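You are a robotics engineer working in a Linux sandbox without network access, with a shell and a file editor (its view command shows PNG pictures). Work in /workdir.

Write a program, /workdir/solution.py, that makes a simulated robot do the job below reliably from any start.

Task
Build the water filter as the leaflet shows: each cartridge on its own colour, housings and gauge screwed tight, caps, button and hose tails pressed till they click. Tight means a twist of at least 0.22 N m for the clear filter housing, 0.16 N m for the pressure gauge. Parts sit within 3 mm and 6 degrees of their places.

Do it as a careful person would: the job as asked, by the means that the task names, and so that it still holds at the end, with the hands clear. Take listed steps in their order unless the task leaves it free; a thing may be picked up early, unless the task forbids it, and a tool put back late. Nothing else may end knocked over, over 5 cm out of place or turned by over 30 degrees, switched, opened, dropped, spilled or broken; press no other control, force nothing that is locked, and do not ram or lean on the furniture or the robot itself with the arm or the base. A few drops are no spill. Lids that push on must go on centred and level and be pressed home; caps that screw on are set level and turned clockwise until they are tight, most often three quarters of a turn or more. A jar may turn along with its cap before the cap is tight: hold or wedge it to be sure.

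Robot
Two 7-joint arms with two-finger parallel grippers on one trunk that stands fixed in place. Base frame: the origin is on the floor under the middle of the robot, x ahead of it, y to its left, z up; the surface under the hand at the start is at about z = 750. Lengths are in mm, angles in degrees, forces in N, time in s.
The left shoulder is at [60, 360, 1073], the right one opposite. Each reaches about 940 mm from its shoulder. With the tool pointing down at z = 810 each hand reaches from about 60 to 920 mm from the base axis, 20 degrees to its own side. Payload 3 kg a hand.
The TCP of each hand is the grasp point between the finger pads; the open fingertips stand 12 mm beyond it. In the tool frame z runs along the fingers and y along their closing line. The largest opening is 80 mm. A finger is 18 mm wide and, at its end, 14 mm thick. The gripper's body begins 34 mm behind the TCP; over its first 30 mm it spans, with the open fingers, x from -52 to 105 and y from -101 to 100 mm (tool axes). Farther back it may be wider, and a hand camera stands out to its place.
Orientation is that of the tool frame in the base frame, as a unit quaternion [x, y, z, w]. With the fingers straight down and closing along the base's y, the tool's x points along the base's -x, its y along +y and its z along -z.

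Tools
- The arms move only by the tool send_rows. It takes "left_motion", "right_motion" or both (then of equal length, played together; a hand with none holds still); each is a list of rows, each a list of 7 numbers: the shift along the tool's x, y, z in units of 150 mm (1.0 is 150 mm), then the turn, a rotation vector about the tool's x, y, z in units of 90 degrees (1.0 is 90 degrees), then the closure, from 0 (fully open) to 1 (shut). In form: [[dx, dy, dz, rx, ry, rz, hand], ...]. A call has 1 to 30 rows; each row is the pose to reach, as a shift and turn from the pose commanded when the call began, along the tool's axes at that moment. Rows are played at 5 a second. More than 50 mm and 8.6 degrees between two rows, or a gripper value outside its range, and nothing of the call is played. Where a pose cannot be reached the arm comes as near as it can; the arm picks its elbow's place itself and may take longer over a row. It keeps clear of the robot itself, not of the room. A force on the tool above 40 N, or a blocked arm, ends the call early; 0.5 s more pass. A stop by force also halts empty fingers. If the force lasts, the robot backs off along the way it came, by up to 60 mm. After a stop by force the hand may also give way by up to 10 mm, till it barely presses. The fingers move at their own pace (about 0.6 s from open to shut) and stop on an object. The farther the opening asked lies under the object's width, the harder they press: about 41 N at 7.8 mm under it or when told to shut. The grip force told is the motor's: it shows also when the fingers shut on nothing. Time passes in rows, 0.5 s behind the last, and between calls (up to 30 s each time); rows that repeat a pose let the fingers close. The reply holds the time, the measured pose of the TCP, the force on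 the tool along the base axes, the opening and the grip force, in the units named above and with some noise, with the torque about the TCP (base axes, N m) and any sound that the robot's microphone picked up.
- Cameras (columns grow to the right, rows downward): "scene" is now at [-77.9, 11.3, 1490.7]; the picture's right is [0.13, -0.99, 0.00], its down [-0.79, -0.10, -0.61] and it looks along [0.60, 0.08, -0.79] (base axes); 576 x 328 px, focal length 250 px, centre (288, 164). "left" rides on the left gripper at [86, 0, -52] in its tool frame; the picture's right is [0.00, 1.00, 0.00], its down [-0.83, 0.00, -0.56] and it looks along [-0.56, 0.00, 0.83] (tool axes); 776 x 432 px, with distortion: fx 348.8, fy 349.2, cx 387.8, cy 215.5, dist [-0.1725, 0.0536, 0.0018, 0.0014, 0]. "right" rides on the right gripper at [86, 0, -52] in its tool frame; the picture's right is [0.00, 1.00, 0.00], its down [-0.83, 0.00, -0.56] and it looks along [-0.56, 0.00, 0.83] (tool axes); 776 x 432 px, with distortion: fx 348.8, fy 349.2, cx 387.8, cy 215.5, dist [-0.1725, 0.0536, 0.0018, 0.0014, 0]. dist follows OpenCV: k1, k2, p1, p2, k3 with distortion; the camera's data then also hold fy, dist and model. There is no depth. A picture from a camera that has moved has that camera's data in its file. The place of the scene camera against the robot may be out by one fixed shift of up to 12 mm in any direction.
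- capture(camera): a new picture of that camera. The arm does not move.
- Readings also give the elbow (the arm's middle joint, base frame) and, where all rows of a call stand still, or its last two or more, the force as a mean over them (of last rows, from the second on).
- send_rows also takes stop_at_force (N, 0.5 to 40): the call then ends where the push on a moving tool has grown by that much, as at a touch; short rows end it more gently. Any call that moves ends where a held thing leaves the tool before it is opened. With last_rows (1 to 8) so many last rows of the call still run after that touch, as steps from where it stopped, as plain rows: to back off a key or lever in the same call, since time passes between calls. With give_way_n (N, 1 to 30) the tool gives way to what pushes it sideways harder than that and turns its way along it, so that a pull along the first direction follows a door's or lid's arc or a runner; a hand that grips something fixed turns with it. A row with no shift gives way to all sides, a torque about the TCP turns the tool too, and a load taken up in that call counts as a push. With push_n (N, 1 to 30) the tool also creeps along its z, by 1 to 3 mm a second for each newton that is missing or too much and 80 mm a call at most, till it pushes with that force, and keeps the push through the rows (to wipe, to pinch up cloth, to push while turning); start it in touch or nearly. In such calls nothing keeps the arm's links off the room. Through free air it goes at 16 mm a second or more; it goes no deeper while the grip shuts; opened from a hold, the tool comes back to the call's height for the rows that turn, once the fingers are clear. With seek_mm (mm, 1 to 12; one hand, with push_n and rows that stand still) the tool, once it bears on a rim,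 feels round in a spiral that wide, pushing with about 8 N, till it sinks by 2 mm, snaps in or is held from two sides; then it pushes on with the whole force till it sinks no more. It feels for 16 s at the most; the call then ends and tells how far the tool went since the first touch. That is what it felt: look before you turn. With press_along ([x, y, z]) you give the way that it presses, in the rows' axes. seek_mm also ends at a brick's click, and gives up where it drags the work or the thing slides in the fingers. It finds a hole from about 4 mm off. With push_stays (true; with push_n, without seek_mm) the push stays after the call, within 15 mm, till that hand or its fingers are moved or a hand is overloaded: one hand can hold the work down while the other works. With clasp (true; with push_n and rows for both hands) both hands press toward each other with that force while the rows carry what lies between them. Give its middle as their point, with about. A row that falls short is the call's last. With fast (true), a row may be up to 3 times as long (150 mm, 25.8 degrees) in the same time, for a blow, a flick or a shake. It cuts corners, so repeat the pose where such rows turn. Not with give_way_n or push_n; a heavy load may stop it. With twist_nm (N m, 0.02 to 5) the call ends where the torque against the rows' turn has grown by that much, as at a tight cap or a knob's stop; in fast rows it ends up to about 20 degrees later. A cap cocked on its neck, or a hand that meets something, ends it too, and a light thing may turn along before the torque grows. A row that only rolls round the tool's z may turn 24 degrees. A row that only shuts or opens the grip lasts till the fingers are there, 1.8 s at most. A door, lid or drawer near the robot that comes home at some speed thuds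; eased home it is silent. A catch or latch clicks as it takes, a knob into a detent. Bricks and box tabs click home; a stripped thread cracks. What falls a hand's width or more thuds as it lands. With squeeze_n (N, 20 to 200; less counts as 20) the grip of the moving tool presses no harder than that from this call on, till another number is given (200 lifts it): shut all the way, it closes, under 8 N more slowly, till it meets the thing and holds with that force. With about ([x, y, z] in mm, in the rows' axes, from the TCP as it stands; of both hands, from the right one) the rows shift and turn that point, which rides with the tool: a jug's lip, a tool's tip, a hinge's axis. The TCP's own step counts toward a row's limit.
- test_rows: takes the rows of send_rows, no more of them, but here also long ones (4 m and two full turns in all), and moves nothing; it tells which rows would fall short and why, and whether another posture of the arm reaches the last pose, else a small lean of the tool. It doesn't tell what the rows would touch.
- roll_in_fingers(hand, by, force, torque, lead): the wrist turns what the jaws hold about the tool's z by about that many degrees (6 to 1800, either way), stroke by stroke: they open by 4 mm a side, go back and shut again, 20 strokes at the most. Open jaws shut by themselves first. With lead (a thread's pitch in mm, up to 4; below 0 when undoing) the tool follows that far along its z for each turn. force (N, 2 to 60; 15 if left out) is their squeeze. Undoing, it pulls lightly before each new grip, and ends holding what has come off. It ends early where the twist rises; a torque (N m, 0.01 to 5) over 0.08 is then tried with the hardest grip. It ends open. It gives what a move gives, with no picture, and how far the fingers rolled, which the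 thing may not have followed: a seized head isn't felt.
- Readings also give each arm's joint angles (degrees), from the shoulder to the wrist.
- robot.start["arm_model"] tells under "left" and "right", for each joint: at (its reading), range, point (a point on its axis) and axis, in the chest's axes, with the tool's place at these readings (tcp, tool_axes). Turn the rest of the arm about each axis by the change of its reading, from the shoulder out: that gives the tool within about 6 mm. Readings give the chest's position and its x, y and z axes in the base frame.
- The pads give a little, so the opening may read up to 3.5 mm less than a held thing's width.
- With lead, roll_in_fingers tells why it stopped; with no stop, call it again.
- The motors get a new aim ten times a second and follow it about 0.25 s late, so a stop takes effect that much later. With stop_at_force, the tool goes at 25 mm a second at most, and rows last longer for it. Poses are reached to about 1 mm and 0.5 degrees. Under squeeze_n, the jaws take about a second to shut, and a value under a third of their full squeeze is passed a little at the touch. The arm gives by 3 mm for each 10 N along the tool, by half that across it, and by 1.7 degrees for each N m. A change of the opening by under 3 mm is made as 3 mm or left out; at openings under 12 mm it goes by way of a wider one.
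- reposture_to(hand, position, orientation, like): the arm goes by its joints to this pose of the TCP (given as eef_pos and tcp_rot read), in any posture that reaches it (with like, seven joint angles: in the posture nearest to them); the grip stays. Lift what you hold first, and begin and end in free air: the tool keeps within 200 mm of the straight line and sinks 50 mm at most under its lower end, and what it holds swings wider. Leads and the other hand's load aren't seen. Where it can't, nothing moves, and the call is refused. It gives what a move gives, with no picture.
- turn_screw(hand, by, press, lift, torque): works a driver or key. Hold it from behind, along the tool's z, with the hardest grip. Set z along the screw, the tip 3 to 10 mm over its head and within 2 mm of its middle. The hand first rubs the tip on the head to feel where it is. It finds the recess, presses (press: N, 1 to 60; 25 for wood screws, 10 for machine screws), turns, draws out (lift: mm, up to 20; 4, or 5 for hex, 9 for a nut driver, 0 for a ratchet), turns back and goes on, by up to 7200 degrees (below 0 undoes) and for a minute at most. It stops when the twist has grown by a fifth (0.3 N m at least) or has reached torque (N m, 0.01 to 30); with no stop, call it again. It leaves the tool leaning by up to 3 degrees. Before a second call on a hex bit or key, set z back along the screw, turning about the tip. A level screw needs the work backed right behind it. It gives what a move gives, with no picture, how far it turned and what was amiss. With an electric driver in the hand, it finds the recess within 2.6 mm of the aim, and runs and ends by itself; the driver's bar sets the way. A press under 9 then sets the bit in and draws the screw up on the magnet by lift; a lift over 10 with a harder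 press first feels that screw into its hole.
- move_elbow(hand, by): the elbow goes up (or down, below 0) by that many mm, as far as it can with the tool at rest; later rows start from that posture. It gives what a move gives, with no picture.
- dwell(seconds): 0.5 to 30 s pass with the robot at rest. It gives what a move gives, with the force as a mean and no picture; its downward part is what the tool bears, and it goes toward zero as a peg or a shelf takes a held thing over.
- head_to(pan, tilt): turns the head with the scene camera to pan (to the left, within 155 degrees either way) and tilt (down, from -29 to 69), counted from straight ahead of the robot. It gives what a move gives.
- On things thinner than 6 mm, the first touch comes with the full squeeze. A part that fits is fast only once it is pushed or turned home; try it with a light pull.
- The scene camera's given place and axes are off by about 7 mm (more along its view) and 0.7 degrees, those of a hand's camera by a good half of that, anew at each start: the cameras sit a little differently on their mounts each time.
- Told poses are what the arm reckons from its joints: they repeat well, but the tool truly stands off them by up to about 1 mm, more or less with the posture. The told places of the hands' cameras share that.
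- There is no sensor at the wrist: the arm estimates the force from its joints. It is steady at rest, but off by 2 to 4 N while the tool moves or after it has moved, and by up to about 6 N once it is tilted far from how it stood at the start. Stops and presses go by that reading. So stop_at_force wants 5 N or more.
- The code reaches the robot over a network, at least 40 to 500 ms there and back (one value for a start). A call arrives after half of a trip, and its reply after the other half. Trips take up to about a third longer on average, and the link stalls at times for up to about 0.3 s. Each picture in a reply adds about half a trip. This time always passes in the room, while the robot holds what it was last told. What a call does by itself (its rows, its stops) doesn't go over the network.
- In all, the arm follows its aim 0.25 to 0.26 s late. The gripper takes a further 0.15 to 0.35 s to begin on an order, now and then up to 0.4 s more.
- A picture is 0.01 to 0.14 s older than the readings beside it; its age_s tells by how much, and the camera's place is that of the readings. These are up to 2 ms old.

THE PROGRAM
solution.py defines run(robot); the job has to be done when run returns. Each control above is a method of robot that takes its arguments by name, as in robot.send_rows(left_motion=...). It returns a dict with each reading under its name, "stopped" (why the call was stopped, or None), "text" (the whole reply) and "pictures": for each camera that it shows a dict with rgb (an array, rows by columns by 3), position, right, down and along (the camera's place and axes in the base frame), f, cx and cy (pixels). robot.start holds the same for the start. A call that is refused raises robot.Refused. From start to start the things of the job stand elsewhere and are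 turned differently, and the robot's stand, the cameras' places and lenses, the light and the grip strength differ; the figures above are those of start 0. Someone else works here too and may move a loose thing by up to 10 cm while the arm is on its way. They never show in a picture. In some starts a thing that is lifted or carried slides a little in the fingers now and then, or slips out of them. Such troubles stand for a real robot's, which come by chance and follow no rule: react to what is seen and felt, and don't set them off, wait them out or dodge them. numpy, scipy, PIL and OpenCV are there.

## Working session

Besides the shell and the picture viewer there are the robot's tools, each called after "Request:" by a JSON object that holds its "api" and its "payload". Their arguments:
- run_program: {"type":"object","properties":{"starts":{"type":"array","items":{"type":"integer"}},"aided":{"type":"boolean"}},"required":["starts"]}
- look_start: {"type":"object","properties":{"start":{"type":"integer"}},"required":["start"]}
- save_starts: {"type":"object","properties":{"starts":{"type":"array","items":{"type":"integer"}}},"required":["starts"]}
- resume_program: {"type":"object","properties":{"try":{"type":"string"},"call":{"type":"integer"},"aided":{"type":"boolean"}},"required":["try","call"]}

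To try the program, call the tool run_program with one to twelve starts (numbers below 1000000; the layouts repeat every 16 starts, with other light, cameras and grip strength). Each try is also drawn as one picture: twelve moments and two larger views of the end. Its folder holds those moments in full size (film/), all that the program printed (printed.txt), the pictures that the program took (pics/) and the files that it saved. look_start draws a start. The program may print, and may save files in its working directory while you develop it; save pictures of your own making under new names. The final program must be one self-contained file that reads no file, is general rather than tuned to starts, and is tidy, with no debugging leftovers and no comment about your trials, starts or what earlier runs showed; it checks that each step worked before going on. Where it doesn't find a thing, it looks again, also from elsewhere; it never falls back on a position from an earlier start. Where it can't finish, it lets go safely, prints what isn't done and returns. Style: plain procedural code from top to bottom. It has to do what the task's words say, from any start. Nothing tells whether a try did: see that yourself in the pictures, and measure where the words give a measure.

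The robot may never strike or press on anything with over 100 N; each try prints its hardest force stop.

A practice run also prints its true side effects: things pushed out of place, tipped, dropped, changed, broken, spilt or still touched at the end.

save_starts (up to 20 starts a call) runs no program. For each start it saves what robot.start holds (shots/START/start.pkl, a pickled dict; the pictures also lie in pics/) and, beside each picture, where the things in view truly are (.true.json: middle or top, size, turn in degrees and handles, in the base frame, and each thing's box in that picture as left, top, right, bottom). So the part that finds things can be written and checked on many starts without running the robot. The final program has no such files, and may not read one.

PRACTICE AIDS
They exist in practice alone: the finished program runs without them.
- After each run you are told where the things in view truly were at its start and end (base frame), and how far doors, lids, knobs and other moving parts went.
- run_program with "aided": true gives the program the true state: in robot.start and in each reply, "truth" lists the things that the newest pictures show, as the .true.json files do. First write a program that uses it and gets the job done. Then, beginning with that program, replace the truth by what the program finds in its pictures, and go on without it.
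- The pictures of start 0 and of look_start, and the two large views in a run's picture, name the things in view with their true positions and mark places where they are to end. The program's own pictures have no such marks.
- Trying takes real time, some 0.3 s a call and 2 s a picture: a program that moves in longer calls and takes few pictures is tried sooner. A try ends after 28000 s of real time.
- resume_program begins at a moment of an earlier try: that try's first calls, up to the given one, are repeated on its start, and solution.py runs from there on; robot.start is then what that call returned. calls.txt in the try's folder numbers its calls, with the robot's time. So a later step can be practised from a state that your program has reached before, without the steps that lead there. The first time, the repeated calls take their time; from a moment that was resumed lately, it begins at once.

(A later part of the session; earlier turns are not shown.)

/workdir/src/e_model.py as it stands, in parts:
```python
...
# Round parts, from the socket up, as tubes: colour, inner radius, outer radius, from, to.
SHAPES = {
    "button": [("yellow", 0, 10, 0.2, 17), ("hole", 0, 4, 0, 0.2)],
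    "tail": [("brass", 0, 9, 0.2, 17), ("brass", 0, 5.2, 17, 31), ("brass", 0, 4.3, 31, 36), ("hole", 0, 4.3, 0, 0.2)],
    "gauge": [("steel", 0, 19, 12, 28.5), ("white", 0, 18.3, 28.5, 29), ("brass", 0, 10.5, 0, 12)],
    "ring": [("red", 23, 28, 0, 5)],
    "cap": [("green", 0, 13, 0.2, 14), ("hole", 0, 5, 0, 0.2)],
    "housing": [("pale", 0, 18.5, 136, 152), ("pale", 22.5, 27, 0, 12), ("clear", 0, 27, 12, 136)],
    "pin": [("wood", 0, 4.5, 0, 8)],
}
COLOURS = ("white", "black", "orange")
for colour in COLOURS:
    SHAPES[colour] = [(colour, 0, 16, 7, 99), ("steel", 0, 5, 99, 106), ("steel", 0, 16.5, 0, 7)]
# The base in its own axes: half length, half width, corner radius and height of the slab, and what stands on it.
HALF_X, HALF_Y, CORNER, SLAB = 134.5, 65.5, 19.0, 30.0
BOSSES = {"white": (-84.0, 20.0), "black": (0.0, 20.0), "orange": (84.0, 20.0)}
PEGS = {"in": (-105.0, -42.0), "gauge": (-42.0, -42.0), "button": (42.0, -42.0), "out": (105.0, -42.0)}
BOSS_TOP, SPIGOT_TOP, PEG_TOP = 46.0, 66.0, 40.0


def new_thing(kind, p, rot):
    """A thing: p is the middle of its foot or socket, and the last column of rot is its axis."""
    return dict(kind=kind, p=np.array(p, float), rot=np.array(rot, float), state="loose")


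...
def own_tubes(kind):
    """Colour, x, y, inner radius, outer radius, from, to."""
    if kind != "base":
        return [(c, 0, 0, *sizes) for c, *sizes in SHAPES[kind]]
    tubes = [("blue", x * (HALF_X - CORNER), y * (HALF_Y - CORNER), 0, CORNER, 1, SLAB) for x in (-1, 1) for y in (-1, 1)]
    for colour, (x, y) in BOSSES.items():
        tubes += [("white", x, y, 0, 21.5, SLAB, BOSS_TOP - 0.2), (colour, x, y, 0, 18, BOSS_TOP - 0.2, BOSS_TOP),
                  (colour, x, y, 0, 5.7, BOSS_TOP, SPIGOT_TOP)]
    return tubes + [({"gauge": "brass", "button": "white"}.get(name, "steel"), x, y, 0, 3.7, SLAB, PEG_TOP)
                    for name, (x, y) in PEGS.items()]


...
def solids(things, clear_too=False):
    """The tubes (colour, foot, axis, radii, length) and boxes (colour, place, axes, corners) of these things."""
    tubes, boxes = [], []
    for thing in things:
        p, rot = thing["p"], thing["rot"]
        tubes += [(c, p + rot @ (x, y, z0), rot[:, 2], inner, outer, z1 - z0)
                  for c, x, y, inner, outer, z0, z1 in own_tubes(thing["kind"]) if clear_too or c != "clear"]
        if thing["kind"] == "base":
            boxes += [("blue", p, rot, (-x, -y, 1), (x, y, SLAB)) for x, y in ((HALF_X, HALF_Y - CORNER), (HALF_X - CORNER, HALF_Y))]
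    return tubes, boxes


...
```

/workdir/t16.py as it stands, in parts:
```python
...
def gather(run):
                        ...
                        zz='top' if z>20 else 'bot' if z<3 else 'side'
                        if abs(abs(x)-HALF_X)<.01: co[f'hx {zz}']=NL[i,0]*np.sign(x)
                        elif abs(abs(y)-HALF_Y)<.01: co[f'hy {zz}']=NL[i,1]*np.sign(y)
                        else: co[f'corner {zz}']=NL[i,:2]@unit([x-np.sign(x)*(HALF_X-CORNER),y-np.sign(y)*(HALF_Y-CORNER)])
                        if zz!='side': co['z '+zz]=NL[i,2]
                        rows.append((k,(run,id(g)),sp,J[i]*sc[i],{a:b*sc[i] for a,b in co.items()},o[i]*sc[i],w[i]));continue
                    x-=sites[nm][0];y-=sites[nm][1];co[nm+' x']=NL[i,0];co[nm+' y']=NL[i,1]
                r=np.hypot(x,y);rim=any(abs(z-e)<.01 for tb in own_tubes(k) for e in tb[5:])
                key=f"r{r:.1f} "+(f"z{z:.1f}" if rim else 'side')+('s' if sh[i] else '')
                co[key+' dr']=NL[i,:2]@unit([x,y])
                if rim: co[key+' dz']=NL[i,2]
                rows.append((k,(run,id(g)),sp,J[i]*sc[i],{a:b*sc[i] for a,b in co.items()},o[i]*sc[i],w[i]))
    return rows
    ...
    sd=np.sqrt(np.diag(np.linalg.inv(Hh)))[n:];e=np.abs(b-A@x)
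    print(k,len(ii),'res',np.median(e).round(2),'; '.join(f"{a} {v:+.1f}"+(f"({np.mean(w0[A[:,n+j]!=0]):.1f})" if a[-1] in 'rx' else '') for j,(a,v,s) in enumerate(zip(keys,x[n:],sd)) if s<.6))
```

```bash
cd /workdir; python3 - <<'EOF'
s=open('src/e_model.py').read()
a=s.index('SHAPES = {'); b=s.index('def new_thing')
s=s[:a]+'''SHAPES = {
    "button": [("yellow", 0, 9.65, 0.4, 16.5), ("hole", 0, 3.8, 0, 0.4)],
    "tail": [("brass", 0, 8.55, 0.2, 16.2), ("brass", 0, 4.8, 16.2, 31.4), ("brass", 0, 4.1, 31.4, 36), ("hole", 0, 4.2, 0, 0.2)],
    "gauge": [("steel", 0, 18.4, 12.5, 27.8), ("white", 0, 18.2, 27.8, 28.1), ("brass", 0, 10.5, 0, 12.5)],
    "ring": [("red", 23.1, 27.45, 0.7, 4.4)],
    "cap": [("green", 0, 12.55, 0.2, 13.3), ("hole", 0, 5, 0, 0.2)],
    "housing": [("pale", 0, 18.3, 135.7, 151.7), ("pale", 23, 27.9, 0.7, 13.4), ("clear", 0, 27, 13.4, 135.7)],
    "pin": [("wood", 0, 4.3, 0, 8)],
}
COLOURS = ("white", "black", "orange")
for colour in COLOURS:
    SHAPES[colour] = [(colour, 0, 16, 7, 92), (colour, 0, 16.45, 92, 98.8), ("steel", 0, 5, 98.8, 105.8),
                      ("white" if colour == "white" else "steel", 0, 16.1, 0.4, 7), ("hole", 0, 6, 0, 0.4)]
# The base in its own axes: half length, half width, corner radius and height of the slab, and what stands on it.
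HALF_X, HALF_Y, CORNER, SLAB = 134.4, 65.3, 20.0, 30.0
BOSSES = {"white": (-85.0, 21.0), "black": (0.0, 21.0), "orange": (85.0, 21.0)}
PEGS = {"in": (-107.0, -43.0), "gauge": (-42.5, -43.0), "button": (42.5, -43.0), "out": (107.0, -43.0)}
BOSS_TOP, SPIGOT_TOP, PEG_TOP = 46.0, 66.0, 40.0


'''+s[b:]
s=s.replace("0, CORNER, 1, SLAB)","0, CORNER, 2.2, SLAB - 1)").replace("(-x, -y, 1), (x, y, SLAB))","(-x, -y, 2.2), (x, y, SLAB - 1))")
s=s.replace('''[("white", x, y, 0, 21.5, SLAB, BOSS_TOP - 0.2), (colour, x, y, 0, 18, BOSS_TOP - 0.2, BOSS_TOP),
                  (colour, x, y, 0, 5.7, BOSS_TOP, SPIGOT_TOP)]''','''[("white", x, y, 0, 21.7, SLAB + 1, BOSS_TOP - 0.6), (colour, x, y, 0, 18.3, BOSS_TOP - 0.6, BOSS_TOP),
                  (colour, x, y, 0, 5.7, BOSS_TOP, SPIGOT_TOP - 0.6)]''').replace("0, 3.7, SLAB, PEG_TOP)","0, 3.3, SLAB, PEG_TOP - 0.6)")
open('src/e_model.py','w').write(s)
s=open('t16.py').read()
s=s.replace("769.3","769.9").replace("if s<.6))","if s<.6 and abs(v)>.33))").replace('f"r{r:.1f} "+(f"z{z:.1f}"','f"r{r:.1f} "+(f"z{z+.001:.1f}"')
open('t16.py','w').write(s)
EOF
timeout 570 python3 t16.py; timeout 400 python3 t11.py 1 3.5 new 52 56 58 60 61
```

```text
button 7 res 0.27 r9.6 z16.5s dr -0.4(0.7); r9.7 z16.5s dr -0.5(0.7)
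tail 16 res 0.41 r4.1 side dr +0.4(0.8); r4.2 z0.2 dz +0.9; r4.8 z31.4 dz +0.7; r8.5 z0.2s dr +0.5(0.5); r8.5 z16.2 dr -0.4(0.6); r8.5 z16.2s dz -0.4; r8.6 z0.2 dr +0.4(0.7); r8.6 z0.2s dr +0.3(0.4); r8.6 z16.2 dr -0.5(0.6); r8.6 z16.2 dz -0.4
gauge 6 res 0.62 r18.2 z28.1 dz -0.4; r18.4 sides dr -1.0(0.5); r18.4 z12.5s dr -0.9(0.3); r18.4 z12.5s dz -1.0
ring 18 res 0.28 r23.1 z0.7 dz +2.5; r23.1 z4.4 dz -0.4; r27.4 z0.7 dz +1.5; r27.4 z4.4 dz -0.3; r27.5 z0.7 dz +1.7; r27.5 z4.4 dz -0.4
cap 19 res 0.25 r12.5 z0.2 dz -0.4; r12.5 z13.3s dr -0.5(0.7); r12.6 z13.3s dr -0.4(0.7)
housing 18 res 0.37 r18.3 z135.7s dz +0.4; r18.3 z151.7 dr -0.6(0.7); r18.3 z151.7s dz -0.7; r23.0 z0.7 dr +0.6(0.5); r23.0 z0.7 dz +0.5; r23.0 z0.7s dr +1.0(0.3); r23.0 z13.4 dr -0.4(0.7); r23.0 z13.4 dz +0.5; r23.0 z13.4s dz +0.4; r27.9 z13.4 dz +0.5; r27.9 z13.4s dz +0.6
pin 18 res 0.45 r4.3 z8.0s dz -1.1
white 8 res 0.36 r16.0 z7.0 dr +0.4(0.7); r16.1 z0.4 dz +0.5; r16.1 z7.0 dr +0.4(0.8)
black 5 res 0.23 
orange 7 res 0.31 r16.1 z7.0s dr -0.4(0.5)
base 8 res 0.4 hx side +0.9; in x -0.9(0.3); out x +0.9(0.3); r18.3 z46.0 dz +0.3; r3.3 z30.0 dr -0.4(0.5); r3.3 z30.0s dz -0.6; r3.3 z39.4 dr -0.3(0.8); r3.3 z39.4 dz -0.9; z bot +1.2
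t52 housing 2/3 | 0.63/153 | 0.38/49 next 0.00/0 5.0s
t52 white 1/1 | 0.66/100 BAD [497. 541. 765.] e[ 0.3 -5.8 -0.9] t90/90 next 0.00/0 3.1s
t58 white 1/1 | 0.74/111 BAD [528. 480. 766.] e[ 0.2 -6.1  0.1] t90/90 next 0.00/0 2.6s
t61 cap 3/3 | 0.80/82 BAD [ 611. -250.  753.] e[ 0.6 -0.3 -4. ] t2/0 | 0.69/64 | 0.52/44 next 0.00/0 6.7s
t61 black 1/1 | 0.67/134 BAD [498. 395. 763.] e[ 0.6  0.4 -4. ] t90/90 next 0.00/0 2.9s
t61 gauge 1/1 | 0.62/41 BAD [ 412. -228.  767.] e[ 0.3  0.9 -5. ] t3/0 next 0.45/16 4.9s
t61 tail 2/2 | 0.73/93 | 0.63/58 BAD [292. 215. 760.] e[-1.   1.1 -4. ] t122/120 next 0.00/0 4.5s
time 48.83882918724647
base 13 med [  0.27   0.06  -0.12   0.15   0.78 600.34] mad [0.6  0.27 0.85 0.08] min [  0.72 493.67] next [0 0]
ring 39 med [ -0.06  -0.05   0.82   2.95   0.84 182.25] mad [0.49 0.39 0.51 1.57] min [  0.76 116.04] next [0 0]
cap 39 med [ 0.07 -0.02 -0.78  1.93  0.78 76.51] mad [0.76 0.4  0.89 0.74] min [ 0.52 38.02] next [0.33 1.21]
orange 13 med [  0.37  -0.07  -0.28   0.12   0.85 187.36] mad [0.52 0.84 0.44 0.05] min [  0.67 108.17] next [0 0]
black 13 med [  0.11   0.41  -0.37   0.27   0.76 169.52] mad [0.78 0.64 0.94 0.12] min [  0.67 114.96] next [0 0]
housing 30 med [ -0.1    0.08   0.53   0.15   0.57 113.66] mad [0.79 0.89 0.49 0.69] min [ 0.38 31.13] next [0 0]
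white 13 med [  0.32   0.11   0.06   0.27   0.69 110.56] mad [0.74 0.8  0.44 0.17] min [ 0.5  89.88] next [0 0]
button 13 med [ 0.51  0.29 -0.48  1.14  0.84 75.83] mad [0.32 0.59 0.45 0.93] min [ 0.56 35.99] next [ 0.59 33.38]
gauge 13 med [ 0.12  0.49 -1.49  2.19  0.62 45.51] mad [0.63 1.09 1.73 1.37] min [ 0.41 30.32] next [ 0.48 20.44]
tail 26 med [ 0.16  0.32 -0.37 -0.8   0.63 62.83] mad [0.82 0.57 0.96 1.64] min [ 0.54 42.1 ] next [ 0.47 28.8 ]
```

```bash
cd /workdir; ls; cat mk.sh; wc -l src/*
```

```text
__pycache__
dev0.py
e1.py
e2.py
e2h.py
e3.py
e4.py
e5.py
ld.py
mk.sh
mont.py
ov.py
pics
pm.py
runs
shots
sol.py
solution.py
src
start0
t1.py
t10.py
t11.py
t12.py
t13.py
t14.py
t15.py
t16.py
t2.py
t3.py
t4.py
t5.py
t6.py
t7.py
t8.py
t9.py
v
#!/bin/bash
# mk.sh exp.py : solution.py = sources + dev helpers + experiment
cd /workdir; cat src/[a-y]_*.py src/dev.py > sol.py; cat sol.py $1 > solution.py; python3 -m py_compile solution.py
   63 src/a_head.py
   57 src/b_kin.py
   84 src/c_move.py
  170 src/d_cam.py
   22 src/dev.py
  103 src/e_model.py
  148 src/f_fit.py
  153 src/g_find.py
  800 total
```

```bash
cd /workdir; cat src/a_head.py src/b_kin.py src/c_move.py src/dev.py
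```

```text
import cv2
import numpy as np
from scipy.optimize import least_squares
from scipy.spatial.transform import Rotation

HANDS = ("left", "right")
OTHER = {"left": "right", "right": "left"}
SIDE = {"left": 1.0, "right": -1.0}
UP = np.array([0.0, 0.0, 1.0])
DOWN = np.diag([-1.0, 1.0, -1.0])           # fingers down, camera towards the robot

S = {}                                      # the robot, its last readings and all that is known of the bench


class Trouble(Exception):
    """A step did not go as planned."""


# ---------------------------------------------------------------- geometry

def unit(v):
    v = np.asarray(v, float)
    return v / np.maximum(np.linalg.norm(v, axis=-1, keepdims=True), 1e-9)


def turn(axis, degrees):
    return Rotation.from_rotvec(unit(axis) * np.radians(degrees)).as_matrix()


def rotvec(matrix):
    return Rotation.from_matrix(matrix).as_rotvec(degrees=True)


def from_rotvec(degrees):
    return Rotation.from_rotvec(np.array(degrees, float), degrees=True).as_matrix()


def angle_between(a, b):
    return float(np.degrees(np.arccos(np.clip(unit(a) @ unit(b), -1, 1))))


def heading(degrees):
    a = np.radians(degrees)
    return np.stack([np.cos(a), np.sin(a), np.zeros_like(a)], -1)


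def frame(z, x):
    """The axes with this z, and with x as near to the given one as can be."""
    z = unit(z)
    y = unit(np.cross(z, x))
    return np.stack([np.cross(y, z), y, z], -1)


def tool_down(yaw, lean=0.0):
    """The tool pointing down, turned by yaw; lean tips the camera's view towards straight down."""
    return turn(UP, yaw) @ turn([0, 1, 0], lean) @ DOWN


def swing(a, b):
    """The shortest turn that takes direction a to direction b."""
    axis = np.cross(a, b)
    return turn(axis, angle_between(a, b)) if np.linalg.norm(axis) > 1e-7 else np.eye(3)


# ---------------------------------------------------------------- arm kinematics

def forward(hand, q):
    """For joint angles (n, 7): the TCPs, the tool axes, and a point on each joint and its axis."""
    model = S["arms"][hand]
    q = np.radians(np.atleast_2d(q) - model["at"])
    rot, shift = np.tile(np.eye(3), (len(q), 1, 1)), np.tile(S["chest"], (len(q), 1))
    points, axes = [], []
    for j in range(7):
        point, axis = model["point"][j], unit(model["axis"][j])
        points.append(rot @ point + shift)
        axes.append(rot @ axis)
        k = np.cross(np.eye(3), axis)
        rot = rot @ (np.eye(3) + np.sin(q[:, j, None, None]) * k + (1 - np.cos(q[:, j, None, None])) * (k @ k))
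        shift = points[-1] - rot @ point
    return rot @ model["tcp"] + shift, rot @ model["tool_axes"].T, np.stack(points, 1), np.stack(axes, 1)


def inverse(hand, p, rot, q, relax=True, rounds=45):
    """Joint angles for the poses (n), starting at q, and how far each posture keeps from the joints' ends."""
    low, high = S["arms"][hand]["range"].T
    p, rot = np.reshape(p, (-1, 3)), np.reshape(rot, (-1, 3, 3))
    q = np.array(np.broadcast_to(q, (len(p), 7)), float)
    for step in range(rounds + 1):
        tcp, tool, points, axes = forward(hand, q)
        miss = np.hstack([(p - tcp) / 300, Rotation.from_matrix(rot @ tool.transpose(0, 2, 1)).as_rotvec()])
        if step == rounds:
            break
        jac = np.concatenate([np.cross(axes, tcp[:, None] - points) / 300, axes], 2)
        solver = jac @ np.linalg.inv(jac.transpose(0, 2, 1) @ jac + 4e-4 * np.eye(6))
        drift = np.zeros_like(q)
        if relax and step < rounds - 6:
            drift = 0.25 * (np.exp((low - q) / 18) - np.exp((q - high) / 18))
            drift[:, 2] -= 0.12 * np.radians(q[:, 2])
        miss = miss - np.einsum("nji,nj->ni", jac, drift)
        change = np.degrees(drift + np.einsum("nji,ni->nj", solver, miss))
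        change /= np.maximum(1, np.abs(change).max(1, keepdims=True) / 15)
        q = np.clip(q + change, low + 1, high - 1)
    room = np.minimum(q - low, high - q)
    room[:, 3] = np.minimum(room[:, 3], q[:, 3] - 32)
    return q, np.where(np.linalg.norm(miss, axis=1) < 0.004, room.min(1), -1.0)


def postures(hand, p, rot):
    """The easiest elbow-up posture for each pose, and its room from the joints' ends (below 0: out of reach)."""
    p, rot = np.reshape(p, (-1, 3)), np.reshape(rot, (-1, 3, 3))
    low, high = S["arms"][hand]["range"][6]
    bearing = np.degrees(np.arctan2(p[:, 1] - 360 * SIDE[hand], p[:, 0] - 60))
    seed = np.tile([0.0, 5, 0, 120, 0, 60, 0], (len(p), 1))
    seed[:, 0] = -SIDE[hand] * bearing
    _, tool, _, _ = forward(hand, seed)
    rest = Rotation.from_matrix(tool.transpose(0, 2, 1) @ rot).as_quat()
    roll = SIDE[hand] * -np.degrees(2 * np.arctan2(rest[:, 2], rest[:, 3]))
    seed[:, 6] = np.clip((roll - (low + high) / 2 + 180) % 360 - 180 + (low + high) / 2, low + 5, high - 5)
    return inverse(hand, p, rot, seed)


# ---------------------------------------------------------------- moving

def call(name, **arguments):
    try:
        reply = getattr(S["robot"], name)(**arguments)
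    except S["robot"].Refused as refusal:
        raise Trouble(f"{name} was refused: {refusal}")
    if "left_eef_pos" in reply:
        S["reading"] = reply
    trace_call(name, arguments, reply)  #DEV
    return reply


def reading(hand, what):
    return np.array(S["reading"][f"{hand}_{what}"], float)


def tool_pose(hand):
    return reading(hand, "eef_pos"), Rotation.from_quat(reading(hand, "tcp_rot")).as_matrix()


def aimed_pose(hand):
    """The pose that rows count from: the last one asked for if the arm got there, else where it stands."""
    p, rot = tool_pose(hand)
    aim = S["aim"].get(hand)
    if aim is not None and np.linalg.norm(aim[0] - p) < 2.5 and np.linalg.norm(rotvec(aim[1] @ rot.T)) < 1.2:
        return aim
    return p, rot


def send(hand, poses, **options):
    """Play these poses (base frame) as rows."""
    p0, rot0 = aimed_pose(hand)
    closure = float(np.clip(1 - S["gap"][hand] / 80, 0, 1))
    rows = [[*map(float, rot0.T @ (p - p0) / 150), *map(float, rotvec(rot0.T @ rot) / 90), closure] for p, rot in poses]
    reply = call("send_rows", **{hand + "_motion": rows}, **options)
    S["aim"][hand] = None if reply["stopped"] or "push_n" in options else poses[-1]
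    return reply


def line(start, end, step=40.0):
    """Poses along the straight way from start to end."""
    (p0, rot0), (p1, rot1) = start, end
    w = rotvec(rot1 @ rot0.T)
    n = int(max(np.linalg.norm(p1 - p0) / step, np.linalg.norm(w) / 8)) + 1
    return [(p0 + (p1 - p0) * i / n, from_rotvec(w * i / n) @ rot0) for i in range(1, n + 1)]


def move(hand, p, rot=None, step=40.0, settle=0, **options):
    """Go straight to a pose."""
    start = aimed_pose(hand)
    poses = line(start, (np.array(p, float), start[1] if rot is None else rot), step)
    poses += poses[-1:] * settle
    for i in range(0, len(poses), 30):
        reply = send(hand, poses[i:i + 30], **options)
        if reply["stopped"]:
            break
    return reply


def grip(hand, gap, squeeze=200):
    S["gap"][hand] = gap
    send(hand, [aimed_pose(hand)], squeeze_n=squeeze)
    return float(reading(hand, "opening"))


def go_joints(hand, p, rot, q):
    reply = call("reposture_to", hand=hand, position=[float(v) for v in p],
                 orientation=[float(v) for v in Rotation.from_matrix(rot).as_quat()], like=[float(v) for v in q])
    S["aim"][hand] = None if reply["stopped"] else (np.array(p, float), rot)
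    return reply


def begin(robot):
    start = robot.start
    S.update(robot=robot, reading=start, aim={}, gap={hand: 80.0 for hand in HANDS}, fix={}, mount={},
             chest=np.array(start["chest position"], float),
             arms={hand: {k: np.array(v) for k, v in start["arm_model"][hand].items()} for hand in HANDS})

    for hand in HANDS:
        picture, (p, rot) = start["pictures"][hand], tool_pose(hand)
        S["mount"][hand] = (rot.T @ (np.array(picture["position"]) - p),
                            rot.T @ np.array([picture[k] for k in ("right", "down", "along")]).T)

# ---- development helpers (not in the final file)
import time, pickle, os
DEV = dict(n=0, log=None, pics=[], t0=time.time())
def say(*a):
    if DEV["log"] is None: DEV["log"] = open("log.txt", "w")
    print(*[np.round(x, 2).tolist() if isinstance(x, np.ndarray) else round(x, 2) if isinstance(x, float) else x for x in a], file=DEV["log"], flush=True)
def trace_call(name, arguments, r):
    DEV["n"] += 1
    if name == "capture":
        h = arguments["camera"]
        DEV["pics"].append(dict(n=DEV["n"], cam=h, pic=r["pictures"][h], truth=r.get("truth"), gap=S["gap"].get(h), r={k: v for k, v in S["reading"].items() if k not in ("pictures", "text", "truth", "arm_model")}))
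        say(f"#{DEV['n']} capture {h}"); return
    extra = [l for l in r["text"].split("\n") if not l.startswith(("left_", "right_", "clock", "chest", "head", "right joints", "left joints", "stops so far", "stopped in row"))]
    hs = [h for h in HANDS if arguments.get("hand") == h or h + "_motion" in arguments]
    opt = {k: v for k, v in arguments.items() if k not in ("left_motion", "right_motion", "hand", "position", "orientation", "like")}
    s = f"#{DEV['n']} {name[:6]} t={r.get('clock')} rt={time.time()-DEV['t0']:.0f} {opt or ''}"
    for h in hs:
        if h + "_eef_pos" in r: s += f" {h[0].upper()} {r[h+'_eef_pos']} F{r[h+'_force']}{' T'+str(r[h+'_ft_torque']) if DEV.get('tq') else ''} o{r[h+'_opening']}/{r[h+'_grasp_force']} q7={r[h+'_joint angles'][6]}"
    say(s, "STOP " + r["stopped"].replace("the commanded pose", "cp").replace("the force on the tool", "F").replace(" (the readings are from after the stop)", "") if r["stopped"] else "", *extra)
def save_pics():
    pickle.dump(dict(pics=DEV["pics"], start={k: v for k, v in S["robot"].start.items() if k != "text"}), open("pics.pkl", "wb"))
```

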